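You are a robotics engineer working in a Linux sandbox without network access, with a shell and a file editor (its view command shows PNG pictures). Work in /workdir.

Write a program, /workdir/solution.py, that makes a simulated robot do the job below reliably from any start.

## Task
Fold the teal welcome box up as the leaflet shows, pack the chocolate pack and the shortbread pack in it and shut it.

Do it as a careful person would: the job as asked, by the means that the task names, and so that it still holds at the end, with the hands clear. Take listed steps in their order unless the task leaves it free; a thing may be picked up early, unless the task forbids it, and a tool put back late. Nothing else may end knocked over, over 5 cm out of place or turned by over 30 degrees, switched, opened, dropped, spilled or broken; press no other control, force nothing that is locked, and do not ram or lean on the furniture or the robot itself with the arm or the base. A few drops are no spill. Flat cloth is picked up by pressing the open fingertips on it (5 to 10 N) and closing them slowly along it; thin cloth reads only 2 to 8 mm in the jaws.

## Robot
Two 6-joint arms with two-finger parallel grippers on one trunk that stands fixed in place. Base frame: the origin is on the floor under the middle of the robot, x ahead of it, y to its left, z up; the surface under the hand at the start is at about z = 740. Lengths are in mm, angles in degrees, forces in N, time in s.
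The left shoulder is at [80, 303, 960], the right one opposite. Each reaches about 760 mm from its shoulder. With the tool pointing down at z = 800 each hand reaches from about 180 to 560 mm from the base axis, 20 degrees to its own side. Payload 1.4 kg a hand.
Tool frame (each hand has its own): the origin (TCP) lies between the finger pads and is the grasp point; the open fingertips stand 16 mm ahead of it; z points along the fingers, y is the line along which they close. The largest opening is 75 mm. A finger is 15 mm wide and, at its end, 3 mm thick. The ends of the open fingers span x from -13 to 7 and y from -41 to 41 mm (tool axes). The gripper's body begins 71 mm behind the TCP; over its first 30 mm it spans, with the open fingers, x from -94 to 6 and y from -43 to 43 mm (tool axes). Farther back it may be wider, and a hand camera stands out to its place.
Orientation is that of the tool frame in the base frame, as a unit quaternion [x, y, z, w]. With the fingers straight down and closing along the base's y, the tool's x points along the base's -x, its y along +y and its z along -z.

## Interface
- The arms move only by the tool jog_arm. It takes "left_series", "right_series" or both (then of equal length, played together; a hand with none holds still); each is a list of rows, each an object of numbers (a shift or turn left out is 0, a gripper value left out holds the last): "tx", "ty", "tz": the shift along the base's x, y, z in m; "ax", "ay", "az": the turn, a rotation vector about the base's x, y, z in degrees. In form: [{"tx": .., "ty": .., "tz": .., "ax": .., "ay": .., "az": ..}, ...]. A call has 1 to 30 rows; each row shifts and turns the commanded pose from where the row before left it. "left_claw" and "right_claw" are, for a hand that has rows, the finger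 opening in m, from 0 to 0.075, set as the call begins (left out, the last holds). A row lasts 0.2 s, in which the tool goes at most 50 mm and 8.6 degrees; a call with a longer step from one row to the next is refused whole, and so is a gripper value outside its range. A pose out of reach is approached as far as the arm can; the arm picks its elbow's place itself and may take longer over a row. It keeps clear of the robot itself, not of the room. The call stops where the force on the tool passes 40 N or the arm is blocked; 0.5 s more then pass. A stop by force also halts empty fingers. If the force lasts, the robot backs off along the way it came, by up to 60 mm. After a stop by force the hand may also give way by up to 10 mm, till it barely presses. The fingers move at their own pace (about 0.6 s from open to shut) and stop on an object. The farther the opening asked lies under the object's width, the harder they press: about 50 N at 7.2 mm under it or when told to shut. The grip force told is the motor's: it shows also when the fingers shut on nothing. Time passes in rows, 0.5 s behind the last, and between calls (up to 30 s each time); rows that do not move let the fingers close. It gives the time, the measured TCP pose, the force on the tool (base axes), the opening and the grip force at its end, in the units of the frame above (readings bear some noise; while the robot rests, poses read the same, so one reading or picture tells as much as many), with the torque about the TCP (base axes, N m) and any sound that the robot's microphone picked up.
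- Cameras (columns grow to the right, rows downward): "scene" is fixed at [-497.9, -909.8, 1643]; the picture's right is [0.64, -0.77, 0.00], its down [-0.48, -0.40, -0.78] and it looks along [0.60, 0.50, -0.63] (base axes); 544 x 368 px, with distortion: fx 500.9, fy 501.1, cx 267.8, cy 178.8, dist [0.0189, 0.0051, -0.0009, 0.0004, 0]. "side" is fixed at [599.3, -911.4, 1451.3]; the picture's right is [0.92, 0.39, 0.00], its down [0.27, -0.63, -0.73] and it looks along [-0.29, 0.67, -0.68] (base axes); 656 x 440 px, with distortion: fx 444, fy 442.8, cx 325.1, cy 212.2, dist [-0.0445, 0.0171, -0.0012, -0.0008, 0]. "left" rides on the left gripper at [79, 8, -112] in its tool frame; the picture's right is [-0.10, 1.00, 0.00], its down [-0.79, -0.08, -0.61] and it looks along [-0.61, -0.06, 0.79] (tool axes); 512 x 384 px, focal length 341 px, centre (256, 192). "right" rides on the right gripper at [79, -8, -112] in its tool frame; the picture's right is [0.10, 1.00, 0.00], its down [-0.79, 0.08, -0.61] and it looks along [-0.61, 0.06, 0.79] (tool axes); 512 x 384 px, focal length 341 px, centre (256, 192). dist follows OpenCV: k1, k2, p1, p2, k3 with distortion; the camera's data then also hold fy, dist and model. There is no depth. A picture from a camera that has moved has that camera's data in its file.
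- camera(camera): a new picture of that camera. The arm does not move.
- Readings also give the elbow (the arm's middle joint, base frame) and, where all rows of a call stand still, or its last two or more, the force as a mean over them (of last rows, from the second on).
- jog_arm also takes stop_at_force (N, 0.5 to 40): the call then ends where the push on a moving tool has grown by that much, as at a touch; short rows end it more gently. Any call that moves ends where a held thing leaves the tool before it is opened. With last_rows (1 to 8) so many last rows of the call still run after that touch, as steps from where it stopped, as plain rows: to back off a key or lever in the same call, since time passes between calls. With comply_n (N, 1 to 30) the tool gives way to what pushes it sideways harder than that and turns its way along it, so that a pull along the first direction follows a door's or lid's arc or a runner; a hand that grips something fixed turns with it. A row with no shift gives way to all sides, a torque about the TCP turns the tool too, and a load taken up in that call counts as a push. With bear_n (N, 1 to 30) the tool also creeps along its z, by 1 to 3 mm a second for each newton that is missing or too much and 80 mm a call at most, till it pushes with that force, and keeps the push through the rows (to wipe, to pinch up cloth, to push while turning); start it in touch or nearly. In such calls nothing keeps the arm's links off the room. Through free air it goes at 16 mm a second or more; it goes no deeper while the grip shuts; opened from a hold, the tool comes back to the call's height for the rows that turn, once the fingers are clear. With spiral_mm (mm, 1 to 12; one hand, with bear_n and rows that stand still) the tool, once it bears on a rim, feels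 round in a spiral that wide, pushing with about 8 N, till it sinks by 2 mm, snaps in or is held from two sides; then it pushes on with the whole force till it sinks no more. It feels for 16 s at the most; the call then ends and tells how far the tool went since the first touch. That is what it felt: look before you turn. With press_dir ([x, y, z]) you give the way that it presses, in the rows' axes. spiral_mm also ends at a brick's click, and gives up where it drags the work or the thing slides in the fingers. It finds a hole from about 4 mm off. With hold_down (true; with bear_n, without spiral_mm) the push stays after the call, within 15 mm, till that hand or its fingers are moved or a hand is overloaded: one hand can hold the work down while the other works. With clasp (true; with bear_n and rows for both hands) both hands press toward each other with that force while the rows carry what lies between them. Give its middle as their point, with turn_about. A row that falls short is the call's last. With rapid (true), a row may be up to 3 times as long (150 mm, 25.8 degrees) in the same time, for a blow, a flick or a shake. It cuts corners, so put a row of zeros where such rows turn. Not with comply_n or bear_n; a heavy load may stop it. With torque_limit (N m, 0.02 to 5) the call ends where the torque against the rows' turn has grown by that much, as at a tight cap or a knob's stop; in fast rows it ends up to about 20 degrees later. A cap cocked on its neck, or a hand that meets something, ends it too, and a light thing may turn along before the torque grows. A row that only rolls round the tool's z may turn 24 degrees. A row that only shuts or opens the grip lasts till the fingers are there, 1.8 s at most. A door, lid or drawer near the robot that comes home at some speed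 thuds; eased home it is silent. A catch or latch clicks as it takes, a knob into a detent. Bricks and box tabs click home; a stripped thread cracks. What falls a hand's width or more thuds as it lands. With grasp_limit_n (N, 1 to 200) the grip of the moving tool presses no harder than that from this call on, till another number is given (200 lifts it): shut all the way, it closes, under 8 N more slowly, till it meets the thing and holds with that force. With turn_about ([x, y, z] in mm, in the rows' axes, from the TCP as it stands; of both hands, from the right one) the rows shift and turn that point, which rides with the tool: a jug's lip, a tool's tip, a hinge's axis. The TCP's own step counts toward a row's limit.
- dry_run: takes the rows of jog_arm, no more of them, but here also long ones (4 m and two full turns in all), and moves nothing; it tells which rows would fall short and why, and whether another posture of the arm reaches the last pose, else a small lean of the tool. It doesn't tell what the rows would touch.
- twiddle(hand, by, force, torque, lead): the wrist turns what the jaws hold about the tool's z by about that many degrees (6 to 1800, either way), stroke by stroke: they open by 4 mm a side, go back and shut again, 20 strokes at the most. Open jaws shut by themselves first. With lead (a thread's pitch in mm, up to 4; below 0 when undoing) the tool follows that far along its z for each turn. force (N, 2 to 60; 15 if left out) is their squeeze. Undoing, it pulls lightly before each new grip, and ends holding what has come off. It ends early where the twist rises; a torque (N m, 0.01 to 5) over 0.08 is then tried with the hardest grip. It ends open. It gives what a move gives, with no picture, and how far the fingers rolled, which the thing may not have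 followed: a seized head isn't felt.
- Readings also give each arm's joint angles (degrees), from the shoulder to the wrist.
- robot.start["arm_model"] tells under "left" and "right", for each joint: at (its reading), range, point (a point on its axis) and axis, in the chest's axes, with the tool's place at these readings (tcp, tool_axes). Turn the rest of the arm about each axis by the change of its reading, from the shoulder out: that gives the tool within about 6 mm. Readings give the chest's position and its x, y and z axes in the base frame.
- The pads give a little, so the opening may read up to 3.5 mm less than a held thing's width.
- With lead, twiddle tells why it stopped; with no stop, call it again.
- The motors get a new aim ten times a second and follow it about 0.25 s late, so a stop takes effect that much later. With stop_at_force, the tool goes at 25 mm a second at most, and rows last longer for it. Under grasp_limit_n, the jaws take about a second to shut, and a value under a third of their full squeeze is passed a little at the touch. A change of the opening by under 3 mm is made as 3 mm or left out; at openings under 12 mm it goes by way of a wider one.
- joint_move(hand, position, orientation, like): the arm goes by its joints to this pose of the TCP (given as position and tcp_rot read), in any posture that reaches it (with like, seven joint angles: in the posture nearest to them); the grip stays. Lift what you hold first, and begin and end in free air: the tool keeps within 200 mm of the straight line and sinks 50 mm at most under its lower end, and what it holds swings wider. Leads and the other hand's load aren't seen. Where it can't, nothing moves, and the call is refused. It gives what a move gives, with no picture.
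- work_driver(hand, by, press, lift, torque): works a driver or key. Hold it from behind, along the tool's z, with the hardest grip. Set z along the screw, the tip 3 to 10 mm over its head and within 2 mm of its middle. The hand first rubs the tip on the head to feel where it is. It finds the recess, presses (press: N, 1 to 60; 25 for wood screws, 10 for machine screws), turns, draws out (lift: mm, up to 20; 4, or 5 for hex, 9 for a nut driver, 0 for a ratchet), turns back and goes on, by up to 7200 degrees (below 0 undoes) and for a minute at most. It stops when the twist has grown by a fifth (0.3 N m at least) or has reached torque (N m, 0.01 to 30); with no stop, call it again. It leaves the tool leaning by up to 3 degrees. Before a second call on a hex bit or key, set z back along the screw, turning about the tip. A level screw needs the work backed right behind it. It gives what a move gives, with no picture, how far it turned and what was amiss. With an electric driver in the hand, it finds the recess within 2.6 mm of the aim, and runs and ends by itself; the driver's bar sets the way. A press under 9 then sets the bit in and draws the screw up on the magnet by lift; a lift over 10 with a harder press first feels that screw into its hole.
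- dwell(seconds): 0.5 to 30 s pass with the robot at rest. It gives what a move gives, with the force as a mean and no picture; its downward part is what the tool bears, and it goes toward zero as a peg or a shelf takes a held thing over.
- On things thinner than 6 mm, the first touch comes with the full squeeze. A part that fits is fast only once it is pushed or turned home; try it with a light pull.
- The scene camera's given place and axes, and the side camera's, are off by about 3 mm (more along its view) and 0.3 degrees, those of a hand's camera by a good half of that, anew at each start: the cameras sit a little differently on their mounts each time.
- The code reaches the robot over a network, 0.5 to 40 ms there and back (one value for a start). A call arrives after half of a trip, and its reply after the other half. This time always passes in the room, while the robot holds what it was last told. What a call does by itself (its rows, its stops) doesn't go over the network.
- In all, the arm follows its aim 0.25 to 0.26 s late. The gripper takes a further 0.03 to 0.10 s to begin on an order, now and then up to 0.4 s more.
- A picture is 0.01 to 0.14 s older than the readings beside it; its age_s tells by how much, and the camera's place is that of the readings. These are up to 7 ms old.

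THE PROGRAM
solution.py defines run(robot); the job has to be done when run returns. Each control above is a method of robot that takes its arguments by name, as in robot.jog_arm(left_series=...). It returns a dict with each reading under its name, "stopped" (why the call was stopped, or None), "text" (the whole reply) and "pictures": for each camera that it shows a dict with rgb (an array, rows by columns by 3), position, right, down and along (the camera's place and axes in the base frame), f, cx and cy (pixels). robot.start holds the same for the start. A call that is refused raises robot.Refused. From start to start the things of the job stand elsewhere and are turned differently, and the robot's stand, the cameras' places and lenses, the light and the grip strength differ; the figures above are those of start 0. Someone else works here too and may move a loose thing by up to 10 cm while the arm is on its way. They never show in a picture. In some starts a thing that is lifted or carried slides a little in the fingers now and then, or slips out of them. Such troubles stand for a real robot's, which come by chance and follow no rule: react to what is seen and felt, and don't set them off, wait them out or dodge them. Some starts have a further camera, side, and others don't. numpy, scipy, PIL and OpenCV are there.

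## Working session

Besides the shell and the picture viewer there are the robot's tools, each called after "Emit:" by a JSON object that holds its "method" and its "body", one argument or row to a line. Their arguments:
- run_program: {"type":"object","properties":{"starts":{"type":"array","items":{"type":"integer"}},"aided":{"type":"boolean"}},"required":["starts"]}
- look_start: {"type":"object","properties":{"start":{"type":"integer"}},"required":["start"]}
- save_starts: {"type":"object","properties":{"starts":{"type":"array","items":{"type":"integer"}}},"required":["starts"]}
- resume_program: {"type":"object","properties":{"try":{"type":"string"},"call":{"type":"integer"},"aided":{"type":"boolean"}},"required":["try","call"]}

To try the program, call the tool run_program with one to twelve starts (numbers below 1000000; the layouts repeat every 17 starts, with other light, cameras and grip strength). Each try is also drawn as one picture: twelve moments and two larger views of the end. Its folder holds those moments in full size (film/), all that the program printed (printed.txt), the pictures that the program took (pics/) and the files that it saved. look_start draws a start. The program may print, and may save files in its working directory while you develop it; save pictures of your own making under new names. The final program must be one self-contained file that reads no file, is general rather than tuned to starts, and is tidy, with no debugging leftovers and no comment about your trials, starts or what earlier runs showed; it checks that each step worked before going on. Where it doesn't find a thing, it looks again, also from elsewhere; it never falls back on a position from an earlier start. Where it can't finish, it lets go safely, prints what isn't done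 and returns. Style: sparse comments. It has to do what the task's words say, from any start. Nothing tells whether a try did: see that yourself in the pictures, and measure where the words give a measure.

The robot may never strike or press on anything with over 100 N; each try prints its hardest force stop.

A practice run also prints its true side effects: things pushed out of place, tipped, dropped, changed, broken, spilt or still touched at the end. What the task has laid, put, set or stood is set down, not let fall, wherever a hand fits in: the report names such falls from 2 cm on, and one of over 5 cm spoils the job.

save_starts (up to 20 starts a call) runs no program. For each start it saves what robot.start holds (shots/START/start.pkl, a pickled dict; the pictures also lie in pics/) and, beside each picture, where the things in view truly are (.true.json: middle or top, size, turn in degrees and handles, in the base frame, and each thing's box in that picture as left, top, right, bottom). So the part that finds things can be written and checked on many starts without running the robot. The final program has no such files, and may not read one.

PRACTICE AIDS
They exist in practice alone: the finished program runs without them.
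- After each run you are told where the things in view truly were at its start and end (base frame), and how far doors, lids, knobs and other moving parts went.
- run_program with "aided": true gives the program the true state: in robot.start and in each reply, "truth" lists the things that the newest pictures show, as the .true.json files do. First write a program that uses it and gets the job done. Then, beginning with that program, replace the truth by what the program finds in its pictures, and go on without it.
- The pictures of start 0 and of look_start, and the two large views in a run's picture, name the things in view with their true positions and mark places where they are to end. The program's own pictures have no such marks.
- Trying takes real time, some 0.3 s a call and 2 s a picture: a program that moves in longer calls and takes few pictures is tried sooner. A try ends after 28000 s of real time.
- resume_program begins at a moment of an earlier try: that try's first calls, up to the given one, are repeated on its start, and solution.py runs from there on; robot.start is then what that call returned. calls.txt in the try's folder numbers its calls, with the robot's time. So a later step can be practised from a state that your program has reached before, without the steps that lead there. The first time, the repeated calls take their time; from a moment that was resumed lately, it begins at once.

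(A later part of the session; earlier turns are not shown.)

```bash
cd /workdir/dev; cat kin.py arm.py box.py
```

```text
import numpy as np
import cv2
from scipy.spatial.transform import Rotation as Rot

TABLE = 740.0
SIGN = {'left': 1.0, 'right': -1.0}
Q_LO = np.radians([-148, -88, -88, -88, -88, -118])
Q_HI = np.radians([148, 118, 85, 88, 88, 118])
TOOL0 = np.array([[0, 0, 1], [0, 1, 0], [-1, 0, 0.0]])
DOWN = np.diag([-1.0, 1, -1])


def rx(a):
    c, s = np.cos(a), np.sin(a)
    return np.array([[1, 0, 0], [0, c, -s], [0, s, c]])


def ry(a):
    c, s = np.cos(a), np.sin(a)
    return np.array([[c, 0, s], [0, 1, 0], [-s, 0, c]])


def rz(a):
    c, s = np.cos(a), np.sin(a)
    return np.array([[c, -s, 0], [s, c, 0], [0, 0, 1]])


def rot(v):
    return cv2.Rodrigues(np.asarray(v, float))[0]


def rotvec(R):
    return Rot.from_matrix(R).as_rotvec()


def unit(v):
    v = np.asarray(v, float)
    return v / np.linalg.norm(v)


def chain(hand, q):
    """Joint origins, joint axes and the tool pose for six joint angles."""
    p0 = np.array([60.0, 300 * SIGN[hand], 960])
    R0 = rz(q[0])
    p1 = p0 + 20 * R0[:, 0]
    R1 = R0 @ ry(q[1])
    p2 = p1 + 264 * R1[:, 2]
    R2 = R1 @ ry(q[2])
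    p3 = p2 + R2 @ [245, 0, 60]
    R3 = R2 @ ry(q[3])
    p4 = p3 + 74 * R3[:, 0]
    R4 = R3 @ rz(q[4])
    R5 = R4 @ rx(q[5])
    axes = np.array([R0[:, 2], R0[:, 1], R0[:, 1], R0[:, 1], R3[:, 2], R4[:, 0]])
    return np.array([p0, p1, p2, p3, p4, p4]), axes, p4 + R5 @ [166.3, 0, -44], R5 @ TOOL0


def fk(hand, q):
    return chain(hand, q)[2:]


def ik(hand, p, R):
    """Joint angles for a tool pose, and the least distance to a joint limit in radians."""
    w = p - 44 * R[:, 0] - 166.3 * R[:, 2] - [60, 300 * SIGN[hand], 960]
    q0 = np.arctan2(w[1], w[0])
    B = rz(q0).T
    w, M = B @ w, B @ R @ TOOL0.T
    q4 = np.arcsin(np.clip(M[1, 0], -1, 1))
    pitch = np.arctan2(-M[2, 0], M[0, 0])
    if pitch < -np.pi / 2:
        pitch += 2 * np.pi
    N = (ry(pitch) @ rz(q4)).T @ M
    q5 = np.arctan2(N[2, 1], N[1, 1])
    x, z = w[0] - 20 - 74 * np.cos(pitch), w[2] + 74 * np.sin(pitch)
    a, b, d = 264.0, np.hypot(245, 60), np.hypot(x, z)
    bend = np.arccos(np.clip((d * d - a * a - b * b) / (2 * a * b), -1, 1))
    q1 = np.arctan2(x, z) - np.arctan2(b * np.sin(bend), a + b * np.cos(bend))
    q2 = bend - np.arctan2(245, 60)
    q = np.array([q0, q1, q2, pitch - q1 - q2, q4, q5])
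    margin = min((q - Q_LO).min(), (Q_HI - q).min(), (a + b - 4 - d) / 100)
    return q, margin


def read_pose(reply, hand):
    return (np.array(reply[hand + '_position'], float),
            Rot.from_quat(reply[hand + '_tcp_rot']).as_matrix())


def read_joints(reply, hand):
    j = np.radians(reply[hand + '_joint angles'])
    s = SIGN[hand]
    return np.array([-s * j[0], j[1], j[3] - np.pi / 2, j[4], s * (j[5] - np.pi / 2), -s * j[6]])
from kin import *
from functools import lru_cache

# ---------------------------------------------------------------- arms

RAD = np.pi / 180
UP = np.array([0, 0, 1.0])
# Calibration: joint zeros, base shift, base tilt, sag, backlash, link lengths, camera shift and turn.
CAL_MEAN = np.r_[np.zeros(11), np.array([0.05, 0, 0.5, 0.5]) * RAD, np.full(6, -0.1 * RAD), np.zeros(10)]
CAL_SD = np.r_[np.array([2, 1.5, 1.5, 3.5, 3.5, 3.5]) * RAD, 10, 10, 10, 0.5 * RAD, 0.5 * RAD,
               np.array([0.12, 0.12, 0.6, 0.6]) * RAD, np.full(6, 0.08 * RAD), 1.5, 1.5, 1.5, 1.5,
               1.2, 1.2, 1.2, np.full(3, 0.2 * RAD)]
STIFF = np.array([80, 80, 80, 10, 10, 10.0])
# How far each joint trails its command: by friction, by friction under load, at rest, and by sag under load.
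TRAIL_MEAN = np.array([[0.45, 1.55, 0.9, 1.15, 1.2, 0.8], [0, 0.3, 0, 0, 0, 0], [0, -0.2, 0.3, -0.15, 0, 0], [0] * 6]).T * RAD
TRAIL_SD = np.array([[0.15, 0.3, 0.25, 0.3, 0.3, 0.25], [0.01, 0.2, 0.05, 0.1, 0.05, 0.05],
                     [0.05, 0.5, 0.6, 0.3, 0.1, 0.1], [0.01, 0.3, 0.2, 0.3, 0.15, 0.15]]).T * RAD
LOAD_MID, LOAD_SPAN = np.array([0, 7.5, 4.6, 0.3, 0, 0]), np.array([1, 4, 1, 0.6, 0.4, 0.4])


JITTER = np.array([0.08, 0.1, 0.2, 0.12, 0.1, 0.1]) * RAD
JOINT_SETS = [np.array([k >> j & 1 for j in range(6)], bool) for k in range(1, 64)]


def gravity(hand, q):
    return joint_loads(hand, tuple(q))


@lru_cache(8)
def joint_loads(hand, q):
    o, axes, _, R = chain(hand, q)
    centres = np.array([(o[1] + o[2]) / 2, (o[2] + o[3]) / 2, (o[3] + o[4]) / 2,
                        o[4] + 20 * R[:, 2], o[4] + 75 * R[:, 2]])
    weight = np.array([14.4, 9.6, 4.6, 3.9, 6.9]) / 1000
    lever = [weight[max(j - 1, 0):] @ (centres[max(j - 1, 0):] - o[j]) for j in range(6)]
    return np.array([a[1] * m[0] - a[0] * m[1] for a, m in zip(axes, lever)])


def jacobian(hand, q, point=(0, 0, 0)):
    o, axes, p, R = chain(hand, q)
    return np.vstack([np.cross(axes, p + R @ point - o).T, axes.T])


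def real_fk(hand, q, cal, way=0.0):
    """The true tool pose at the motor readings q, the joints having last moved in the sense of way."""
    load = gravity(hand, q)
    q = q + cal[:6] + cal[15:21] * way
    q[1:5] += cal[11:15] * load[1:5]
    R = rx(cal[9]) @ ry(cal[10]) @ rz(q[0])
    p = np.array([60, 300 * SIGN[hand], 960]) + cal[6:9] + 20 * R[:, 0]
    R = R @ ry(q[1])
    p = p + (264 + cal[21]) * R[:, 2]
    R = R @ ry(q[2])
    p = p + R @ [245 + cal[22], 0, 60]
    R = R @ ry(q[3])
    p = p + (74 + cal[23]) * R[:, 0]
    R = R @ rz(q[4]) @ rx(q[5])
    return p + R @ [166.3 + cal[24], 0, -44], R @ TOOL0


def finger_points(width, side):
    """Convex pieces of one finger, in the tool frame."""
    levels = [(16, -5, 3), (0, -20, 6.5), (-40, -57, 20), (-58, -94, 27), (-72, -94, 27)]
    rings = [[(x, side * (width / 2 + y), z) for x in (6.5, x0) for y in (0, thick)] for z, x0, thick in levels]
    return [np.array(a + b, float) for a, b in zip(rings, rings[1:])]


def cuboid(lo, hi):
    return np.array([(x, y, z) for x in (lo[0], hi[0]) for y in (lo[1], hi[1]) for z in (lo[2], hi[2])], float)


def hand_pieces(width):
    half = max(45, width / 2 + 27)
    return finger_points(width, 1) + finger_points(width, -1) + [
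        cuboid((-94, -half, -101), (7, half, -60)), cuboid((-80, -32, -200), (-13, 32, -101)),
        cuboid((-15, -14, -131), (75, 14, -117)), cuboid((72, -24, -142), (106, 24, -106))]


class Arm:
    def __init__(self, hand, start):
        self.hand = hand
        self.cal = CAL_MEAN.copy()
        self.trail, self.trail_var = TRAIL_MEAN.copy(), np.array([np.diag(sd ** 2) for sd in TRAIL_SD])
        self.cmd = read_pose(start, hand)
        self.synced = True
        self.read(start)
        self.aim, self.push = self.q.copy(), np.zeros(6)
        p, R = self.cmd
        cam = start['pictures'][hand]
        self.mount = (R.T @ (cam['position'] - p), R.T @ camera_axes(cam))

    def read(self, reply):
        self.q = ik(self.hand, *read_pose(reply, self.hand))[0]
        self.width, self.grip = reply[self.hand + '_width'], reply[self.hand + '_grip_force']
        self.force = np.array(reply[self.hand + '_wrist_force'])
        self.behind = ik(self.hand, *self.cmd)[0] - self.q
        lag, sag = self.band(self.q)
        self.way = np.clip((self.behind - sag) / (0.3 * lag), -1, 1)

    def band(self, q):
        """Half the width and the middle of the band of commands that leave each joint standing at q."""
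        load = (gravity(self.hand, q) - LOAD_MID) / LOAD_SPAN
        return self.trail[:, 0] + self.trail[:, 1] * load, self.trail[:, 2] + self.trail[:, 3] * load

    def learn(self, moved):
        """Refine the bands after a free move that ended with these joint steps."""
        load = (gravity(self.hand, self.q) - LOAD_MID) / LOAD_SPAN
        for j in np.flatnonzero(np.abs(moved) > 0.7 * RAD):
            h = np.array([self.push[j], self.push[j] * load[j], 1, load[j]])
            gain = self.trail_var[j] @ h / (h @ self.trail_var[j] @ h + (0.25 * RAD) ** 2)
            self.trail[j] += gain * np.clip(self.behind[j] - h @ self.trail[j], -RAD, RAD)
            self.trail_var[j] += np.diag([1, 0, 4, 0]) * (0.02 * RAD) ** 2 - np.outer(gain, h @ self.trail_var[j])

    def pose(self):
        return real_fk(self.hand, self.q, self.cal, self.way)

    def camera(self, cal):
        p, R = real_fk(self.hand, self.q, cal, self.way)
        return p + R @ (self.mount[0] + cal[25:28]), R @ rot(cal[28:31]) @ self.mount[1]

    def solve(self, p, R):
        """Motor angles that bring the true tool to this pose, and their margin."""
        pn, Rn = np.array(p, float), R
        for _ in range(4):
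            q = ik(self.hand, pn, Rn)[0]
            pt, Rt = real_fk(self.hand, q, self.cal)
            pn, Rn = pn + p - pt, R @ Rt.T @ Rn
        return ik(self.hand, pn, Rn)

    def strain(self, q, force, point=(0, 0, 16)):
        """How far the joints' commands must lead for a push, kept short of what counts as a blocked arm."""
        lead = jacobian(self.hand, q, point)[:3].T @ force / 1000 / STIFF
        return lead * min(1, 88 / (np.linalg.norm(jacobian(self.hand, q)[:3] @ lead) + 1e-9))

    def command(self, q, force=None, point=(0, 0, 16)):
        """The command that leads the joints to q against their friction, with a push of the tool's point on top."""
        self.push = np.clip(self.push + (q - self.aim) / (0.08 * RAD), -1, 1)
        self.aim = q
        strain = np.zeros(6)
        if force is not None:
            strain = self.strain(q, force, point)
            if force[2] < -2:
                self.push[1] = 1
        lag, sag = self.band(q)
        return np.clip(q + strain + lag * self.push + sag, Q_LO + 0.02, Q_HI - 0.02)

    def row(self, q):
        p, R = fk(self.hand, q)
        step = np.r_[(p - self.cmd[0]) / 1000, np.degrees(rotvec(R @ self.cmd[1].T))]
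        self.cmd = (p, R)
        return step


def camera_axes(cam):
    return Rot.from_matrix(np.c_[cam['right'], cam['down'], cam['along']]).as_matrix()


def between(a, b, t):
    return a[0] + (np.asarray(b[0], float) - a[0]) * t, rot(rotvec(b[1] @ a[1].T) * t) @ a[1]


def line(a, b, step=25.0, turn=5.0):
    """Poses from a (left out) to b, at most step mm and turn degrees apart."""
    n = max(np.linalg.norm(np.subtract(b[0], a[0])) / step, np.linalg.norm(rotvec(b[1] @ a[1].T)) / RAD / turn, 1)
    n = int(np.ceil(n))
    return [between(a, b, (k + 1) / n) for k in range(n)]


class Rig:
    """Both arms, moved by true tool poses."""

    def __init__(self, robot):
        self.robot = robot
        self.arms = {h: Arm(h, robot.start) for h in SIGN}
        self.heard = ''

    def take(self, reply):
        for arm in self.arms.values():
            if arm.hand + '_position' in reply:
                arm.read(reply)
        self.heard += ' '.join(s for s in reply['text'].split('\n') if 'sound' in s or 'heard' in s)
        return reply

    def sync(self, arm):
        p, R = fk(arm.hand, arm.q)
        arm.cmd, arm.synced = (p, R), True
        arm.aim, arm.push = arm.q.copy(), np.zeros(6)
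        self.take(self.robot.joint_move(hand=arm.hand, position=p.tolist(),
                                        orientation=Rot.from_matrix(R).as_quat().tolist()))

    def play(self, commands, claws=None, rest=1, **options):
        """Send joint commands, a list for each hand; those of two hands are played together."""
        n = max(len(c) for c in commands.values())
        steps = {h: [] for h in commands}
        for k in range(n):
            new = {h: self.arms[h].row(c[min(k, len(c) - 1)]) for h, c in commands.items()}
            parts = int(np.ceil(max(max(np.linalg.norm(s[:3]) / 0.048, np.linalg.norm(s[3:]) / 8.4, 1e-9)
                                    for s in new.values())))
            for h, s in new.items():
                steps[h] += [s / parts] * parts
        for h in steps:
            steps[h] += [np.zeros(6)] * rest
        for k in range(0, len(next(iter(steps.values()))), 30):
            args = {h + '_series': [dict(zip(('tx', 'ty', 'tz', 'ax', 'ay', 'az'), map(float, s))) for s in rows[k:k + 30]]
                    for h, rows in steps.items()}
            args.update({h + '_claw': w / 1000 for h, w in (claws or {}).items()})
            reply = self.take(self.robot.jog_arm(**args, **options))
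            if reply['stopped'] or 'out of reach' in reply['text']:
                for h in commands:
                    self.arms[h].synced = False
                return False
        return True

    def follow(self, paths, claws=None, force=None, rest=1, point=(0, 0, 16), **options):
        """Lead the hands through true poses, one each row."""
        commands = {}
        for h, path in paths.items():
            arm = self.arms[h]
            if not arm.synced:
                self.sync(arm)
            commands[h] = [arm.command(arm.solve(*pose[:2])[0], pose[2] if len(pose) > 2 else (force or {}).get(h), point)
                           for pose in path]
        return self.play(commands, claws, rest, **options)

    def target(self, hand):
        arm = self.arms[hand]
        return real_fk(hand, arm.aim if arm.synced else arm.q, arm.cal)

    def go(self, hand, p, R, step=25.0, turn=5.0, claw=None, force=None, rest=1, **options):
        return self.follow({hand: line(self.target(hand), (p, R), step, turn)}, None if claw is None else {hand: claw},
                           {hand: force}, rest, **options)

    def grip(self, hand, width, rows=3, **options):
        return self.play({hand: [ik(hand, *self.arms[hand].cmd)[0]]}, {hand: width}, rows - 1, **options)

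    def land(self, hand, p, R, point, rise=12.0, within=1.8, care=np.diag([1.0, 1, 0])):
        """Set a point of the hand down, and again with a correction while the readings put it beside its place."""
        shift = np.zeros(3)
        for k in range(5):
            self.go(hand, p + shift + rise * UP, R, 12, rest=0)
            self.go(hand, p + shift - 3 * UP, R, 5)
            at, axes = self.arms[hand].pose()
            error = care @ (p + R @ point - at - axes @ point)
            if np.linalg.norm(error) < within + 0.3 * k:
                break
            shift += 0.85 * error
        return error

    def settle(self, hand, p, R, within=1.0, tries=5, point=(0, 0, 16), lever=25):
        """Bring a point of a free hand to its place by the readings, with the joints that answer best."""
        arm = self.arms[hand]
        goal = p + R @ point
        for k in range(tries + 1):
            at, axes = arm.pose()
            error = np.r_[goal - at - axes @ point, lever * rotvec(R @ axes.T)]
            if np.linalg.norm(error) < within or k == tries:
                return np.linalg.norm(error)
            J = jacobian(hand, arm.q, point) * np.repeat([1, lever], 3)[:, None]
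            lag, sag = arm.band(arm.q)
            taut = (arm.behind - sag) / lag
            reach = np.linalg.norm(J[:3], axis=0)
            best = (np.inf, None)
            for use in JOINT_SETS:
                step = np.zeros(6)
                step[use] = np.linalg.solve(J[:, use].T @ J[:, use] + 100 * np.eye(use.sum()), J[:, use].T @ error)
                doubt = JITTER * reach * np.where(taut * np.sign(step) > 0.6, 1, 1.6) * use
                cost = ((J @ step - error) ** 2).sum() + (doubt ** 2).sum()
                best = min(best, (cost, step), key=lambda b: b[0])
            step, now = best[1], arm.q + arm.behind
            fresh = arm.q + step + sag + 0.9 * lag * np.sign(step)
            nudge = np.where(taut * np.sign(step) > 0.8, now + step, fresh)
            arm.aim, arm.push = arm.q + step, np.where(step != 0, np.sign(step), np.clip(taut, -1, 1))
            self.play({hand: [np.where(step != 0, nudge, now)]})
from arm import *

# ---------------------------------------------------------------- the box

HALF = 1.5
FLOOR = TABLE + HALF


def mirrored(points):
    return [(-x, y) for x, y in points][::-1]


def make_panels():
    """Name: parent, a point of the crease, the crease's axis, outline on the flat blank (x right, y to the lid)."""
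    def both(half):
        return half + mirrored(half)
    panels = {
        'base': (None, None, None, both([(91.5, -81.5), (91.5, 81.5)])),
        'front': ('base', (0, -81.5), (-1, 0), both([(92, -130.7), (92, -81.5)])),
        'top': ('front', (0, -130.7), (-1, 0), both([(88.5, -137.4), (88.5, -130.7)])),
        'inner': ('top', (0, -137.4), (-1, 0),
                  both([(34, -185.5), (35, -188.6), (66, -188.6), (67, -185.5), (86, -185.5), (88.5, -137.4)])),
        'back': ('base', (0, 81.5), (1, 0), both([(91, 81.5), (91, 130.6)])),
        'lid': ('back', (0, 130.6), (1, 0), both([(87.2, 130.6), (87.2, 283.7)])),
        'flap': ('lid', (0, 283.7), (1, 0), both([(82.3, 283.7), (71, 324.5)]))}
    halves = {
        'side': ('base', (91.5, 0), (0, -1), [(91.5, -78.3), (140.7, -78.3), (140.7, 78.3), (91.5, 78.3)]),
        'front ear': ('side', (0, -78.3), (-1, 0), [(95, -139), (129, -139), (138.7, -118.2), (138.7, -78.3), (95, -78.3)]),
        'back ear': ('side', (0, 78.3), (1, 0), [(95, 78.3), (138.7, 78.3), (138.7, 114), (129, 135), (95, 135)]),
        'wing': ('lid', (87.2, 0), (0, -1),
                 [(87.2, 137.3), (99.6, 141), (110.2, 152), (120.4, 168), (128, 182), (128, 262), (87.2, 277.3)])}
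    for sign, mark in ((1, '+'), (-1, '-')):
        for name, (parent, at, axis, outline) in halves.items():
            panels[name + mark] = (parent + mark if parent == 'side' else parent, (sign * at[0], at[1]),
                                   (axis[0], sign * axis[1]), outline if sign > 0 else mirrored(outline))
    return panels


PANELS = make_panels()
NAMES = list(PANELS)
CREASES = NAMES[1:]
OUTLINES = [np.array([(x, y, 0.0) for x, y in PANELS[n][3]]) for n in NAMES]
MOVED_BY = np.zeros((len(NAMES), len(CREASES)), bool)
for _k, _name in enumerate(CREASES):
    MOVED_BY[_k + 1] = MOVED_BY[NAMES.index(PANELS[_name][0])]
    MOVED_BY[_k + 1, _k] = True


def panel_frames(place, angles):
    """Rotation and shift of each panel from the flat blank to the room; place is x, y and yaw."""
    Rs, ts = [rz(place[2])], [np.array([place[0], place[1], FLOOR])]
    for name, angle in zip(CREASES, angles):
        parent, at, axis, _ = PANELS[name]
        k, at = NAMES.index(parent), np.array([*at, 0.0])
        turn = rot(np.array([*axis, 0.0]) * angle)
        Rs.append(Rs[k] @ turn)
        ts.append(ts[k] + Rs[k] @ (at - turn @ at))
    return np.array(Rs), np.array(ts)


def edge_samples(step=5.0):
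    """Points on the panels' edges: panel, point, outward normal, and the crease that the edge lies on or -1."""
    out = []
    for k, outline in enumerate(OUTLINES):
        for a, b in zip(outline, np.roll(outline, -1, 0)):
            length = np.linalg.norm(b - a)
            along = (b - a) / length
            normal = np.array([along[1], -along[0], 0])
            crease = -1
            for c, name in enumerate(CREASES):
                parent, at, axis, _ = PANELS[name]
                on_line = all(abs((e[0] - at[0]) * axis[1] - (e[1] - at[1]) * axis[0]) < 0.01 for e in (a, b))
                if on_line and NAMES[k] in (name, parent):
                    crease = c
            if length > 11:
                out += [(k, a + along * t, normal, crease) for t in np.linspace(3, length - 3, int(length / step))]
    return [np.array(column) for column in zip(*out)]


EDGE_PANEL, EDGE_POINT, EDGE_NORMAL, EDGE_CREASE = edge_samples()
BLANK = np.full((560, 320), -1, np.int16)
for _k, _outline in enumerate(OUTLINES):
    cv2.fillPoly(BLANK, [np.int32(np.round((_outline[:, :2] + [160, 210]) * 16))], _k, shift=4)


def first_hit(origin, rays, Rs, ts, skip=None):
    """Along rays from one point: the multiple of the ray at which it first meets a panel, and that panel."""
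    best, which = np.full(len(rays), np.inf), np.full(len(rays), -1)
    for k in range(len(NAMES)):
        o, d = (origin - ts[k]) @ Rs[k], rays @ Rs[k]
        s = -o[2] / np.where(np.abs(d[:, 2]) < 1e-9, 1e-9, d[:, 2])
        cell = np.clip(np.round(o[:2] + s[:, None] * d[:, :2] + [160, 210]), 0, [319, 559]).astype(int)
        hit = (s > 0) & (s < best) & (BLANK[cell[:, 1], cell[:, 0]] == k)
        if skip is not None:
            hit &= skip != k
        best[hit], which[hit] = s[hit], k
    return best, which
```

```bash
cd /workdir/dev; cat plan.py job.py
```

```text
from see import *
from functools import lru_cache
from scipy.spatial import ConvexHull, cKDTree

# ---------------------------------------------------------------- room to move


def surface(corners, step):
    points = [corners]
    for a, b, c in corners[ConvexHull(corners).simplices]:
        n = int(max(np.linalg.norm(b - a), np.linalg.norm(c - a), np.linalg.norm(c - b)) / step) + 1
        i, j = np.indices((n + 1, n + 1)).reshape(2, -1)
        points.append(a + (np.outer(i, b - a) + np.outer(j, c - a))[i + j <= n] / n)
    points = np.vstack(points)
    return points[np.unique(np.round(points / step), axis=0, return_index=True)[1]]


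@lru_cache(None)
def hand_cloud(width):
    return np.vstack([surface(piece, 6 if k in (0, 4) else 14) for k, piece in enumerate(hand_pieces(width))])


def arm_spine(hand, q):
    """Points along the links, which are about 42 mm in radius."""
    o, axes, _, _ = chain(hand, q)
    t = np.linspace(0, 1, 6)[:, None]
    return np.vstack([a + (b - a) * t for a, b in ((o[1], o[2]), (o[2], o[3]), (o[3], o[4]))])


PANEL_CLOUDS = []
for _k in range(len(NAMES)):
    _cells = np.argwhere(BLANK[::5, ::5] == _k)[:, ::-1] * 5.0 - [160, 210]
    PANEL_CLOUDS.append(np.vstack([np.c_[_cells, np.zeros(len(_cells))], EDGE_POINT[EDGE_PANEL == _k]]))


def box_cloud(place, angles):
    return np.vstack([c @ R.T + t for c, R, t in zip(PANEL_CLOUDS, *panel_frames(place, angles))])


def box_distance(points, corners):
    return np.linalg.norm(np.maximum(np.maximum(corners.min(0) - points, points - corners.max(0)), 0), axis=1).min()


MAST = cuboid((-60, -50, 0), (45, 50, 1500))


class Space:
    """What one hand has to keep clear of."""

    def __init__(self, arm, other, postures, things, fixtures):
        """postures: the joint angles and openings that the other arm has or will have."""
        self.arm = arm
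        poses = [(*real_fk(other.hand, q, other.cal), width) for q, width in postures]
        self.other_hand = cKDTree(np.vstack([hand_cloud(round(width)) @ R.T + p for p, R, width in poses]))
        self.other_arm = cKDTree(np.vstack([arm_spine(other.hand, q) for q, _ in postures]))
        self.things, self.fixtures = cKDTree(things), cKDTree(fixtures)

    def guarded(self, q, width):
        """Distance of a commanded pose from where the robot's own guard would hold it back."""
        p, R = fk(self.arm.hand, q)
        local = hand_cloud(round(width))
        return min(box_distance(local[local[:, 0] < 8] @ R.T + p, PLATFORM) - 43,
                   box_distance(local[local[:, 0] >= 8] @ R.T + p, PLATFORM) - 29)

    def rate(self, poses):
        """How well the hand fits into these poses (position, axes, opening, push): 1 is roomy, under 0 it does not."""
        solved = [self.arm.solve(*pose[:2]) for pose in poses]
        marks = [min(margin for _, margin in solved) / RAD - 6]
        if marks[0] < 0 or max(np.abs(a[0] - b[0]).max() for a in solved for b in solved) > 3.3:
            return -1.0
        work = rest = guard = np.inf
        for (p, R, width, push), (q, _) in zip(poses, solved):
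            local = hand_cloud(round(width))
            cloud = local @ R.T + p
            work = min(work, self.things.query(cloud, distance_upper_bound=40)[0].min(), cloud[local[:, 2] < -20, 2].min() - TABLE)
            rest = min(rest, self.gaps(q, width)[1])
            lead = self.arm.strain(q, push)
            guard = min(guard, self.guarded(q, width), self.guarded(q + lead, width))
            marks.append(min((q + lead - Q_LO).min(), (Q_HI - q - lead).min()) / RAD - 3)
        self.marks = np.array([min(marks) / 16, (work - 4) / 14, (rest - 10) / 25, (guard - 8) / 20])
        return min(self.marks.min(), 1)

    def gaps(self, q, width):
        """Distances to the work and the table, and to the robot and the furniture."""
        p, R = real_fk(self.arm.hand, q, self.arm.cal)
        cloud, spine = hand_cloud(round(width)) @ R.T + p, arm_spine(self.arm.hand, q)

        def near(tree, points, bound=70):
            return min(tree.query(points, distance_upper_bound=bound)[0].min(), bound)
        work = min(near(self.things, cloud), cloud[:, 2].min() - TABLE)
        rest = min(near(self.other_hand, cloud), near(self.other_arm, cloud, 112) - 42, near(self.other_hand, spine, 112) - 42,
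                   near(self.other_arm, spine, 154) - 84, near(self.fixtures, cloud), near(self.fixtures, spine, 112) - 42,
                   box_distance(cloud, PLATFORM) - 12, self.guarded(q, width) + 15, box_distance(cloud, MAST), box_distance(spine, MAST) - 42)
        return work, rest


def joint_line(hand, a, b, step=40.0, turn=7.0):
    reach = np.linalg.norm(jacobian(hand, (a + b) / 2) @ (b - a) * [1, 1, 1, 0, 0, 0])
    n = int(np.ceil(max(reach / step, np.abs(b - a).max() / RAD / turn, 1)))
    return [a + (b - a) * (k + 1) / n for k in range(n)]


def frame(z, y):
    """Tool axes with the fingers along z and closing as nearly along y as can be."""
    z = unit(z)
    y = unit(y - z * (z @ y))
    return np.c_[np.cross(y, z), y, z]


def heading(degrees):
    return np.array([np.cos(degrees * RAD), np.sin(degrees * RAD), 0])


def leaning(toward, lean, spin):
    """Tool axes: fingers down with the camera on the side spin, then tipped by lean so that they point toward a heading."""
    return rot(np.cross(heading(toward), UP) * lean * RAD) @ rz((spin - 180) * RAD) @ DOWN
from plan import *


class Trouble(Exception):
    pass


class Pack:
    def __init__(self, size, centre, yaw):
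        self.size, self.centre, self.yaw = np.array(size, float), np.array(centre, float), yaw

    def corners(self):
        return cuboid(-self.size / 2, self.size / 2) @ rz(self.yaw).T + self.centre

    def cloud(self):
        return surface(self.corners(), 6)


class Cell(Rig):
    """The robot with what it knows of the table."""

    def __init__(self, robot):
        super().__init__(robot)
        self.belief = Belief(self.arms)
        self.fixtures = np.array([[2000.0, 0, 0]])
        self.packs = {}
        self.random = np.random.default_rng(0)

    def spot(self, x, y, z=0.0):
        """A point of the box's frame (z over the table) in the room."""
        place = self.belief.place
        return rz(place[2]) @ [x, y, z] + [place[0], place[1], TABLE]

    def way(self, x, y, z=0.0):
        return rz(self.belief.place[2]) @ [x, y, z]

    def in_box(self, p):
        return (p - self.spot(0, 0)) @ rz(self.belief.place[2])

    def space(self, hand, skip=None, postures=None):
        """The room for a hand; for work on the panels in skip, without these and without what lies flat."""
        frames = zip(NAMES, PANEL_CLOUDS, *panel_frames(self.belief.place, self.belief.angles))
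        things = [cloud @ R.T + t for name, cloud, R, t in frames if name not in (skip or ())]
        things = np.vstack(things + [pack.cloud() for pack in self.packs.values()] + [[[3000, 0, 1000]]])
        other = self.arms[OTHER[hand]]
        return Space(self.arms[hand], other, postures or [(other.q, other.width)],
                     things if skip is None else things[things[:, 2] > TABLE + 8], self.fixtures)

    def beside(self, move):
        """The room for the other hand during a move."""
        arm = self.arms[move.hand]
        return self.space(OTHER[move.hand], (), [(arm.solve(*pose[:2])[0], pose[2]) for pose in move.outline()])

    def choose(self, moves, skip):
        """The moves that fit while the other hand is parked, best first. A move has a hand, an outline of poses and a cost."""
        spaces = {hand: self.space(hand, skip, [(ik(OTHER[hand], *HOME[OTHER[hand]])[0], 75)]) for hand in SIGN}
        for move in moves:
            move.fit = spaces[move.hand].rate(move.outline())
        return sorted((move for move in moves if move.fit > 0), key=lambda move: move.cost - move.fit)

    def route(self, hand, goal, width, space=None, room=25.0):
        """Joint rows from here to the goal angles that keep clear of everything, or None."""
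        arm, space = self.arms[hand], space or self.space(hand)
        start = arm.aim if arm.synced else arm.q
        width = max(width, arm.width)
        ends = [np.array(space.gaps(q, width)) for q in (start, goal)]

        def raised(q, by):
            p, R = fk(hand, q)
            inward = unit([60 - p[0], 300 * SIGN[hand] - p[1], 0])
            for lean, back in ((0, 0), (10, 0), (20, 0), (20, 40), (30, 80)):
                up, margin = ik(hand, p + by * UP + back * inward, rot(np.cross(UP, inward) * lean * RAD) @ R)
                if margin > 0.05:
                    return up
            return q

        def clear(rows):
            tips = np.array([fk(hand, q)[0] for q in [start] + rows])
            gone = np.r_[0, np.cumsum(np.linalg.norm(np.diff(tips, axis=0), axis=1))][1:]
            for q, s in zip(rows, gone):
                need = np.minimum(room, np.minimum(ends[0] + 0.25 * s, ends[1] + 0.25 * (gone[-1] - s)) - 3)
                if (np.array(space.gaps(q, width)) < need).any():
                    return False
            return True
        home = ik(hand, *HOME[hand])[0]
        for first, last, via in ((0, 0, []), (0, 60, []), (60, 0, []), (60, 60, []), (120, 120, []), (200, 200, []),
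                                 (60, 60, [home]), (140, 140, [home]), (220, 220, [home])):
            stops = [start] + ([raised(start, first)] if first else []) + via + ([raised(goal, last)] if last else []) + [goal]
            if clear([q for a, b in zip(stops, stops[1:]) for q in joint_line(hand, a, b, 20, 5)]):
                return [q for a, b in zip(stops, stops[1:]) for q in joint_line(hand, a, b)]
        return None

    def travel(self, hand, p, R, width=None, room=25.0):
        arm = self.arms[hand]
        if not arm.synced:
            self.sync(arm)
        goal, margin = arm.solve(p, R)
        rows = self.route(hand, goal, arm.width if width is None else width, room=room) if margin > 0.02 else None
        if rows is None:
            raise Trouble(f'the {hand} hand has no free way to {np.round(p)}')
        self.run_rows(hand, rows, width)

    def run_rows(self, hand, rows, width=None):
        arm = self.arms[hand]
        rows = rows[:-1] + [rows[-1] + 0.3 * (([arm.aim] + rows)[-2] - rows[-1]), rows[-1]]
        moved = rows[-1] - ([arm.aim] * 3 + rows)[-4]
        if self.play({hand: [arm.command(q) for q in rows]}, None if width is None else {hand: width}):
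            arm.learn(moved * (moved * arm.push > 0) * (np.abs(arm.push) == 1))

    def picture(self, name):
        return self.robot.camera(camera=name)['pictures'][name]

    def look(self, name):
        return self.belief.update(name, self.picture(name))[1]

    def worth(self, hand, q, blank):
        """How much a picture from these joint angles would tell."""
        belief, arm = self.belief, self.arms[hand]
        kept, arm.q = arm.q, q
        view = belief.view(hand, blank)
        A = belief.sensitivity(hand, blank)
        arm.q = kept
        uv, n, outer, J, _ = visible_edges(view, belief.place, belief.angles)
        if len(uv) < 10:
            return 0.0
        J = J[outer & (sample(view.hidden, uv[:, None])[:, 0] == 0) & view.inside(uv, 100, 15)]
        H = J.T @ J
        noise = np.diag(np.r_[np.full(3, 0.6), np.full(3, 0.12 * RAD), np.zeros(len(H) - 6)] ** 2)
        H = H @ np.linalg.inv(np.eye(len(H)) + noise @ H)
        return np.linalg.slogdet(np.eye(len(H)) + A @ belief.P @ A.T @ H)[1] * min(1, len(J) / 60)

    def survey(self, hand, at=None, spread=110.0, tries=24):
        """Take the hand's camera where it learns most about the box, and look."""
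        arm, space = self.arms[hand], self.space(hand)
        if not arm.synced:
            self.sync(arm)
        blank = dict(rgb=np.zeros((384, 512, 3), np.uint8), f=340.6, cx=256, cy=192)
        unsure = np.sqrt(np.trace(self.belief.P[self.belief.SLOT[hand], self.belief.SLOT[hand]][3:6, 3:6])) > 4 * RAD
        centre = self.spot(0, 30) if at is None else at
        options = []
        for _ in range(600):
            aim = centre + np.r_[self.random.uniform(-spread, spread, 2), 0]
            ahead = np.degrees(np.arctan2(aim[1] - 300 * SIGN[hand], aim[0] - 60))
            R = leaning(ahead + self.random.uniform(-90, 90), self.random.uniform(-10, 40), ahead + 180 + self.random.uniform(-95, 95))
            sight = R @ unit([-0.42, 0, 0.9])
            p = aim - sight * self.random.uniform(210, 360) - R @ arm.mount[0]
            q, margin = ik(hand, p, R)
            if margin > 0.15 and sight[2] < -0.5 and min(space.gaps(q, 75)) > (60 if unsure else 35):
                options.append((self.worth(hand, q, blank) - 0.7 * np.abs(q - arm.q).max(), len(options), q))
                if len(options) == tries:
                    break
        for _, _, q in sorted(options, reverse=True)[:6]:
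            rows = self.route(hand, q, 75, space, 45 if unsure else 25)
            if rows:
                self.run_rows(hand, rows, 75)
                return self.look(hand)
        return 0.0

    def park(self, hand):
        if np.linalg.norm(self.arms[hand].pose()[0] - HOME[hand][0]) > 40:
            self.travel(hand, *HOME[hand])


OTHER = {'left': 'right', 'right': 'left'}
HOME = {h: (np.array([290, 400 * s, 990.0]), leaning(20 * s, 15, 180 + 20 * s)) for h, s in SIGN.items()}
```

Emit:
{"method": "resume_program", "body": {
  "try": "035_start10",
  "call": 132,
  "aided": true
}}

```text
start 10: the program ran to its end; ended at 607 s after 255 calls; force stops 0; side effects: none; picture: runs/036_start10/film.png
truly, at the start (base frame, mm): teal welcome box middle [354.0, -43.0, 741.0], turned 177.0 degrees; chocolate pack middle [479.0, 314.0, 749.0], turned 81.0 degrees; teal welcome box inside top [354.0, -45.0, 743.0], turned 177.0 degrees; shortbread pack middle [265.0, 203.0, 750.0], turned 0.0 degrees; teal welcome box right side middle [238.0, -37.0, 741.0], turned to 0.0 degrees (shut 90.0, open 0.0); teal welcome box inner wall middle [363.0, 118.0, 741.0], turned to 0.0 degrees (shut 90.0, open 0.0); teal welcome box right front ear middle [244.0, 70.0, 741.0], turned to -0.0 degrees (shut 90.0, open 0.0); teal welcome box wall top middle [362.0, 91.0, 741.0], turned to -0.0 degrees (shut 90.0, open 0.0); teal welcome box right back ear middle [232.0, -142.0, 741.0], turned to 0.0 degrees (shut 90.0, open 0.0); teal welcome box front wall middle [360.0, 63.0, 741.0], turned to -0.0 degrees (shut 90.0, open 0.0); teal welcome box back wall middle [348.0, -150.0, 741.0], turned to -0.0 degrees (shut 90.0, open 0.0); teal welcome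 box left side middle [470.0, -50.0, 741.0], turned to 0.0 degrees (shut 90.0, open 0.0); teal welcome box right lid wing middle [237.0, -248.0, 741.0], turned to 0.0 degrees (shut 90.0, open 0.0); teal welcome box left front ear middle [476.0, 57.0, 741.0], turned to -0.0 degrees (shut 90.0, open 0.0); teal welcome box left back ear middle [464.0, -155.0, 741.0], turned to 0.0 degrees (shut 90.0, open 0.0); teal welcome box lid middle [342.0, -250.0, 741.0], turned to 0.0 degrees (shut 90.0, open 0.0)
truly, at the end (base frame, mm): teal welcome box middle [423.0, -30.0, 742.0], turned 180.0 degrees; chocolate pack middle [479.0, 314.0, 749.0], turned 81.0 degrees; teal welcome box inside top [423.0, -32.0, 743.0], turned 180.0 degrees; shortbread pack middle [265.0, 203.0, 750.0], turned 0.0 degrees; teal welcome box lid flap middle [422.0, -333.0, 749.0], turned to 20.6 degrees (shut 90.0, open 0.0); teal welcome box right lid wing middle [318.0, -240.0, 749.0], turned to 24.0 degrees (shut 90.0, open 0.0); teal welcome box lid middle [423.0, -238.0, 741.0], turned to 0.1 degrees (shut 90.0, open 0.0); teal welcome box right back ear middle [308.0, -136.0, 749.0], turned to 0.3 degrees (shut 90.0, open 0.0); teal welcome box left lid wing middle [528.0, -241.0, 745.0], turned to 11.1 degrees (shut 90.0, open 0.0); teal welcome box back wall middle [423.0, -137.0, 742.0], turned to -0.1 degrees (shut 90.0, open 0.0); teal welcome box inner wall middle [424.0, 131.0, 747.0], turned to 11.4 degrees (shut 90.0, open 0.0); teal welcome box right front ear middle [308.0, 77.0, 749.0], turned to 0.1 degrees (shut 90.0, open 0.0); teal welcome box wall top middle [423.0, 104.0, 742.0], turned to 0.0 degrees (shut 90.0, open 0.0); teal welcome box front wall middle [423.0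, 76.0, 742.0], turned to 0.4 degrees (shut 90.0, open 0.0); teal welcome box left back ear middle [536.0, -136.0, 753.0], turned to 0.1 degrees (shut 90.0, open 0.0); teal welcome box right side middle [308.0, -30.0, 749.0], turned to 16.6 degrees (shut 90.0, open 0.0)
truly, parts that move: teal welcome box right side turns from 90 (shut) to 0 (open) degrees: 0 at the start, 0 to 54.2 on the way, 16.6 at the end; teal welcome box inner wall turns from 90 (shut) to 0 (open) degrees: 0 at the start, 0 to 28.9 on the way, 11.4 at the end; teal welcome box right front ear turns from 90 (shut) to 0 (open) degrees: -0 at the start, -0 to 0.2 on the way, 0.1 at the end; teal welcome box wall top turns from 90 (shut) to 0 (open) degrees: -0 at the start, -0 to 12.4 on the way, 0 at the end; teal welcome box right back ear turns from 90 (shut) to 0 (open) degrees: 0 at the start, 0 to 0.3 on the way, 0.3 at the end; teal welcome box front wall turns from 90 (shut) to 0 (open) degrees: -0 at the start, -0.2 to 1 on the way, 0.4 at the end; teal welcome box back wall turns from 90 (shut) to 0 (open) degrees: -0 at the start, -0.4 to 2.1 on the way, -0.1 at the end; teal welcome box left side turns from 90 (shut) to 0 (open) degrees: 0 at the start, 0 to 58.8 on the way, 27.4 at the end
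```

```bash
cd /workdir; dev/L 150 140 | grep -v '^look'
```

```text
036_start10
132 bend the wing-  ('right', 1, 12, 222, 36, 34) 1 T side-=7 inner=11 flap=21 wing-=22
139 stand in -35.3 -1.9 out 42.4 0.9 w 74.8 g 0.1 F 22 T 
143 nip in -34.8 -2.0 out 38.8 -2.5 w 70.6 g 10.2 F 22 T 
144  over 47 13 in -35.3 -2.8 out 31.5 12.6 w 65.6 g 0.0 F 21 T wing-=38
145  over 58 18 in -34.4 -2.7 out 27.8 17.9 w 62.5 g 0.0 F 20 T wing-=47
146  over 67 23 in -33.4 -2.7 out 24.0 21.8 w 59.4 g 0.0 F 19 T wing-=55
147  over 75 27 in -33.3 -3.0 out 19.5 24.0 w 56.3 g 0.1 F 19 T wing-=61
148  over 89 33 in -31.5 -3.6 out 12.1 26.1 w 49.7 g 0.1 F 15 T wing-=57
149  over 101 36 in -30.5 -3.9 out 5.7 23.3 w 42.2 g 0.0 F 14 T wing-=48
151  over 111 36 in -29.6 -2.4 out 1.1 21.0 w 35.6 g 2.9 F 13 T wing-=43
153  over 120 36 in -28.9 -1.4 out -0.5 20.7 w 33.0 g 13.7 F 14 T 
155  over 131 36 in -26.5 2.9 out -3.2 21.5 w 26.8 g 15.8 F 16 T wing-=45
157  over 147 36 in -24.1 6.8 out -5.5 22.2 w 21.1 g 17.7 F 16 T wing-=46
159  over 154 36 in -37.6 -3.9 out -24.3 6.0 w 13.6 g 0.1 F 15 T z751 t6 wing-=6
161  over 155 36 in -37.5 -3.9 out -25.7 4.9 w 11.7 g 0.1 F 15 T z748 t4 wing-=4
163  held in -37.7 -4.1 out -25.8 4.7 w 11.7 g 0.0 F 16 T z743 t1 wing-=1
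173 bend the side-  ('right', 1, -12, 0, 36, 7) 1 T 
178 stand in -8.7 -2.2 out 52.4 -0.0 w 58.1 g 0.0 F 20 T 
183 nip in -10.3 -2.5 out 45.9 -4.6 w 53.2 g 6.9 F 22 T 
184  roll -0 in -10.5 -3.2 out 45.7 -3.6 w 53.2 g 5.9 F 22 T side-=10
185   step in -6.1 -2.4 out 46.2 -1.9 w 49.3 g 6.1 F 22 T 
186  roll 8 in -7.8 -3.2 out 43.5 4.0 w 48.8 g 4.0 F 21 T side-=19
187   step in -6.9 -3.3 out 43.6 4.3 w 48.0 g 12.0 F 21 T 
188  roll 15 in -7.7 -3.7 out 41.0 10.4 w 47.7 g 11.1 F 21 T side-=27
189  roll 23 in -8.1 -3.6 out 37.8 16.9 w 47.3 g 8.4 F 19 T side-=36
190  roll 31 in -8.7 -3.4 out 33.7 22.9 w 46.9 g 5.9 F 18 T side-=44
191  roll 36 in -6.8 -1.8 out 30.7 27.1 w 44.4 g 11.0 F 12 T side-=49
196 bend the side-  ('right', 1, -12, 0, 36, 26) 1 T 
203 stand in -28.5 -2.0 out 49.2 0.4 w 74.8 g 0.1 F 22 T 
207 nip in -30.4 -2.8 out 42.8 -3.8 w 70.2 g 6.8 F 21 T 
208  over 50 19 in -27.2 -3.1 out 37.0 19.0 w 64.9 g 0.1 F 22 T side-=43
209  over 61 25 in -26.7 -3.5 out 31.0 25.4 w 61.6 g 0.0 F 20 T side-=53
210  over 71 32 in -25.7 -3.4 out 25.4 30.0 w 58.1 g 0.1 F 17 T side-=59
211  over 79 36 in -25.0 -3.6 out 20.9 31.6 w 54.8 g 0.1 F 17 T 
212  over 89 36 in -23.6 -3.3 out 17.3 28.4 w 48.8 g 0.0 F 15 T side-=29
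213  over 98 36 in -23.3 -3.6 out 12.2 23.7 w 41.8 g 0.0 F 15 T 
214  over 106 36 in -23.2 -3.3 out 7.7 20.6 w 36.1 g 0.1 F 15 T 
216  over 114 36 in -23.3 -3.4 out 2.0 16.1 w 29.0 g 0.1 F 14 T 
218  over 122 36 in -24.0 -3.4 out -4.0 11.8 w 22.2 g 0.1 F 14 T 
220  over 137 36 in -23.7 -3.1 out -9.1 8.0 w 15.4 g 0.0 F 14 T 
222  over 138 36 in -23.0 -2.8 out -10.0 7.2 w 13.4 g 0.0 F 14 T 
224  held in -23.8 -2.9 out -10.8 7.1 w 13.4 g 0.1 F 14 T 
234 move the box  ('right', 106, 90, 10) 0.28 T 
246 move the box  ('right', 106, 60, -10) 1 T 
254 bend the side+  ('right', -1, 25, 0, 36, 7) 1 T 
263 stand in -4.3 -2.9 out 56.1 -0.2 w 57.4 g 0.1 F 23 T 
268 nip in -4.2 -1.6 out 51.8 -3.3 w 53.0 g 7.2 F 21 T 
269  roll -0 in -4.4 -1.5 out 51.6 -2.6 w 53.0 g 7.3 F 19 T 
270   step in -3.0 -1.4 out 51.3 -2.1 w 51.3 g 12.6 F 20 T 
271  roll 7 in -3.3 -1.0 out 50.3 5.3 w 51.0 g 11.9 F 18 T side+=10
272  roll 15 in -4.6 -1.0 out 47.4 11.9 w 50.6 g 9.4 F 18 T side+=18
273  roll 23 in -5.8 -1.4 out 43.7 18.7 w 50.4 g 7.2 F 19 T side+=27
274  roll 31 in -6.1 -1.7 out 39.7 24.3 w 49.7 g 3.6 F 20 T side+=35
275  roll 36 in -6.8 -2.2 out 36.5 27.6 w 49.5 g 2.2 F 20 T side+=41
280 bend the side+  ('right', -1, 25, 0, 36, 26) 1 T 
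289 stand in -22.9 -3.2 out 54.9 0.5 w 74.8 g 0.1 F 23 T 
294 nip in -22.4 -1.8 out 48.1 -3.0 w 67.5 g 10.2 F 19 T 
295  over 48 19 in -22.1 -1.6 out 39.9 19.4 w 62.5 g 0.1 F 18 T side+=40
296  over 60 27 in -21.1 -2.0 out 34.4 26.5 w 59.4 g 0.0 F 19 T side+=50
297  over 71 35 in -20.2 -2.3 out 28.2 31.4 w 55.9 g 0.0 F 18 T side+=54
298  over 78 36 in -18.5 -2.3 out 26.6 30.9 w 53.0 g 1.2 F 19 T side+=52
299  over 88 36 in -16.1 -2.7 out 23.3 26.8 w 46.2 g 0.4 F 19 T side+=42
300  over 97 36 in -13.2 -0.0 out 21.9 27.2 w 41.4 g 6.0 F 20 T 
301  over 105 36 in -10.8 3.8 out 19.2 27.6 w 35.2 g 6.5 F 22 T side+=44
303  over 113 36 in -8.5 -2.8 out 14.4 15.6 w 26.4 g 0.0 F 18 T z754 t8 side+=8 back=2
305  over 121 36 in -8.1 -2.8 out 9.5 11.0 w 19.4 g 0.1 F 20 T z754 t8 
307  over 136 36 in -7.3 -3.4 out 5.4 6.6 w 13.2 g 0.1 F 19 T z753 t7 
309  over 137 36 in -7.4 -3.2 out 2.9 4.9 w 10.1 g 0.0 F 19 T z753 t7 
311  held in -7.7 -3.1 out 2.6 5.0 w 10.1 g 0.1 F 19 T z753 t7 
321 bend the wing+  ('right', 1, 12, 205, 36, 7) 0.98 T 
328 stand in -1.6 -2.5 out 51.5 0.9 w 50.2 g 0.5 F 19 T 
335 nip in -2.3 -1.3 out 43.6 -2.7 w 42.9 g 13.4 F 17 T wing+=2
336  roll -2 in -2.0 -1.3 out 43.7 -2.1 w 42.7 g 11.5 F 16 T 
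337  roll 6 in -2.8 -1.3 out 42.2 3.6 w 42.2 g 9.9 F 18 T wing+=11
338  roll 14 in -3.8 -1.8 out 39.8 9.5 w 42.0 g 7.0 F 18 T wing+=20
339  roll 22 in -4.5 -2.3 out 36.7 14.8 w 41.6 g 5.4 F 18 T wing+=28
340  roll 31 in -4.9 -2.6 out 33.1 19.7 w 41.1 g 2.0 F 18 T wing+=37
341  roll 36 in -5.4 -3.0 out 30.0 22.7 w 40.7 g 0.7 F 19 T wing+=42
346 bend the wing+  ('right', -1, 12, 222, 30, 34) 1 T 
353 stand in -27.3 -2.2 out 50.4 1.8 w 74.8 g 0.4 F 21 T 
359 nip in -28.5 -0.8 out 39.0 -1.3 w 64.5 g 9.6 F 18 T 
360  over 48 16 in -27.0 -1.4 out 33.0 15.5 w 59.4 g 0.4 F 16 T wing+=40
361  over 60 23 in -26.9 -1.8 out 27.8 21.2 w 56.3 g 0.2 F 18 T wing+=49
362  over 70 28 in -25.6 -2.2 out 23.4 25.0 w 53.0 g 0.0 F 18 T wing+=53
363  over 78 30 in -23.4 -2.7 out 21.3 24.1 w 49.1 g 0.0 F 18 T wing+=46
364  over 89 30 in -21.6 -2.5 out 16.9 21.2 w 42.2 g 0.1 F 18 T wing+=24
365  over 99 30 in -20.8 -2.4 out 12.6 18.1 w 36.3 g 0.1 F 19 T 
366  over 108 30 in -20.2 -2.9 out 7.7 14.1 w 29.7 g 0.0 F 18 T 
368  over 117 30 in -19.6 -2.8 out 3.2 11.3 w 23.8 g 0.0 F 16 T 
370  over 135 30 in -19.4 -2.8 out -1.6 8.2 w 18.0 g 0.0 F 17 T 
372  over 154 30 in -19.0 -2.9 out -6.9 4.6 w 11.2 g 0.1 F 17 T 
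374  over 155 30 in -18.7 -2.8 out -9.6 2.9 w 7.7 g 0.1 F 18 T 
376  held in -18.8 -2.9 out -9.7 2.8 w 7.7 g 0.0 F 17 T 
== checkpoint all call 387 t 607.0
```

```bash
cd /workdir; dev/L 150 200 's/xxxx//' | sed -n '2,22p;34,48p'
```

```text
132 bend the wing-  ('right', 1, 12, 222, 36, 34) 1 T 360,-28 y179 side-=7 inner=11 flap=21 wing-=22
139 stand in -35.3 -1.9 out 42.4 0.9 w 74.8 g 0.1 F 22 T 360,-28 y179 
143 nip in -34.8 -2.0 out 38.8 -2.5 w 70.6 g 10.2 F 22 T 361,-28 y179 
144  over 47 13 in -35.3 -2.8 out 31.5 12.6 w 65.6 g 0.0 F 21 T 360,-28 y179 wing-=38
145  over 58 18 in -34.4 -2.7 out 27.8 17.9 w 62.5 g 0.0 F 20 T 360,-28 y179 wing-=47
146  over 67 23 in -33.4 -2.7 out 24.0 21.8 w 59.4 g 0.0 F 19 T 360,-28 y179 wing-=55
147  over 75 27 in -33.3 -3.0 out 19.5 24.0 w 56.3 g 0.1 F 19 T 360,-28 y179 wing-=61
148  over 89 33 in -31.5 -3.6 out 12.1 26.1 w 49.7 g 0.1 F 15 T 357,-25 y178 wing-=57
149  over 101 36 in -30.5 -3.9 out 5.7 23.3 w 42.2 g 0.0 F 14 T 352,-22 y177 wing-=48
151  over 111 36 in -29.6 -2.4 out 1.1 21.0 w 35.6 g 2.9 F 13 T 349,-21 y176 wing-=43
153  over 120 36 in -28.9 -1.4 out -0.5 20.7 w 33.0 g 13.7 F 14 T 349,-20 y176 
155  over 131 36 in -26.5 2.9 out -3.2 21.5 w 26.8 g 15.8 F 16 T 348,-19 y176 wing-=45
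157  over 147 36 in -24.1 6.8 out -5.5 22.2 w 21.1 g 17.7 F 16 T 348,-19 y175 wing-=46
159  over 154 36 in -37.6 -3.9 out -24.3 6.0 w 13.6 g 0.1 F 15 T 342,-17 y173 z751 t6 wing-=6
161  over 155 36 in -37.5 -3.9 out -25.7 4.9 w 11.7 g 0.1 F 15 T 342,-17 y173 z748 t4 wing-=4
163  held in -37.7 -4.1 out -25.8 4.7 w 11.7 g 0.0 F 16 T 342,-17 y173 z743 t1 wing-=1
look 171 right 0.06 [357.1 -24. ] 179.8 err wing-+83 | T 342,-17 y173 wing-=11
look 173 right 0.87 [340.1 -14.6] 172.9 err wing-+57 | T 342,-17 y173 
173 bend the side-  ('right', 1, -12, 0, 36, 7) 1 T 342,-17 y173 
178 stand in -8.7 -2.2 out 52.4 -0.0 w 58.1 g 0.0 F 20 T 342,-17 y173 
183 nip in -10.3 -2.5 out 45.9 -4.6 w 53.2 g 6.9 F 22 T 342,-17 y173 
207 nip in -30.4 -2.8 out 42.8 -3.8 w 70.2 g 6.8 F 21 T 337,-18 y173 
208  over 50 19 in -27.2 -3.1 out 37.0 19.0 w 64.9 g 0.1 F 22 T 336,-18 y173 side-=43
209  over 61 25 in -26.7 -3.5 out 31.0 25.4 w 61.6 g 0.0 F 20 T 336,-18 y173 side-=53
210  over 71 32 in -25.7 -3.4 out 25.4 30.0 w 58.1 g 0.1 F 17 T 335,-18 y173 side-=59
211  over 79 36 in -25.0 -3.6 out 20.9 31.6 w 54.8 g 0.1 F 17 T 331,-18 y174 
212  over 89 36 in -23.6 -3.3 out 17.3 28.4 w 48.8 g 0.0 F 15 T 319,-18 y174 side-=29
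213  over 98 36 in -23.3 -3.6 out 12.2 23.7 w 41.8 g 0.0 F 15 T 319,-18 y174 
214  over 106 36 in -23.2 -3.3 out 7.7 20.6 w 36.1 g 0.1 F 15 T 319,-18 y174 
216  over 114 36 in -23.3 -3.4 out 2.0 16.1 w 29.0 g 0.1 F 14 T 319,-19 y174 
218  over 122 36 in -24.0 -3.4 out -4.0 11.8 w 22.2 g 0.1 F 14 T 319,-19 y174 
220  over 137 36 in -23.7 -3.1 out -9.1 8.0 w 15.4 g 0.0 F 14 T 318,-19 y174 
222  over 138 36 in -23.0 -2.8 out -10.0 7.2 w 13.4 g 0.0 F 14 T 318,-19 y174 
224  held in -23.8 -2.9 out -10.8 7.1 w 13.4 g 0.1 F 14 T 318,-19 y174 
look 232 right 0.34 [333.8 -15.7] 173.4 err side-+53 wing-+56 | T 314,-19 y175 
look 234 right 0.83 [311.4 -15.5] 174.9 err wing-+56 | T 314,-19 y175 
```

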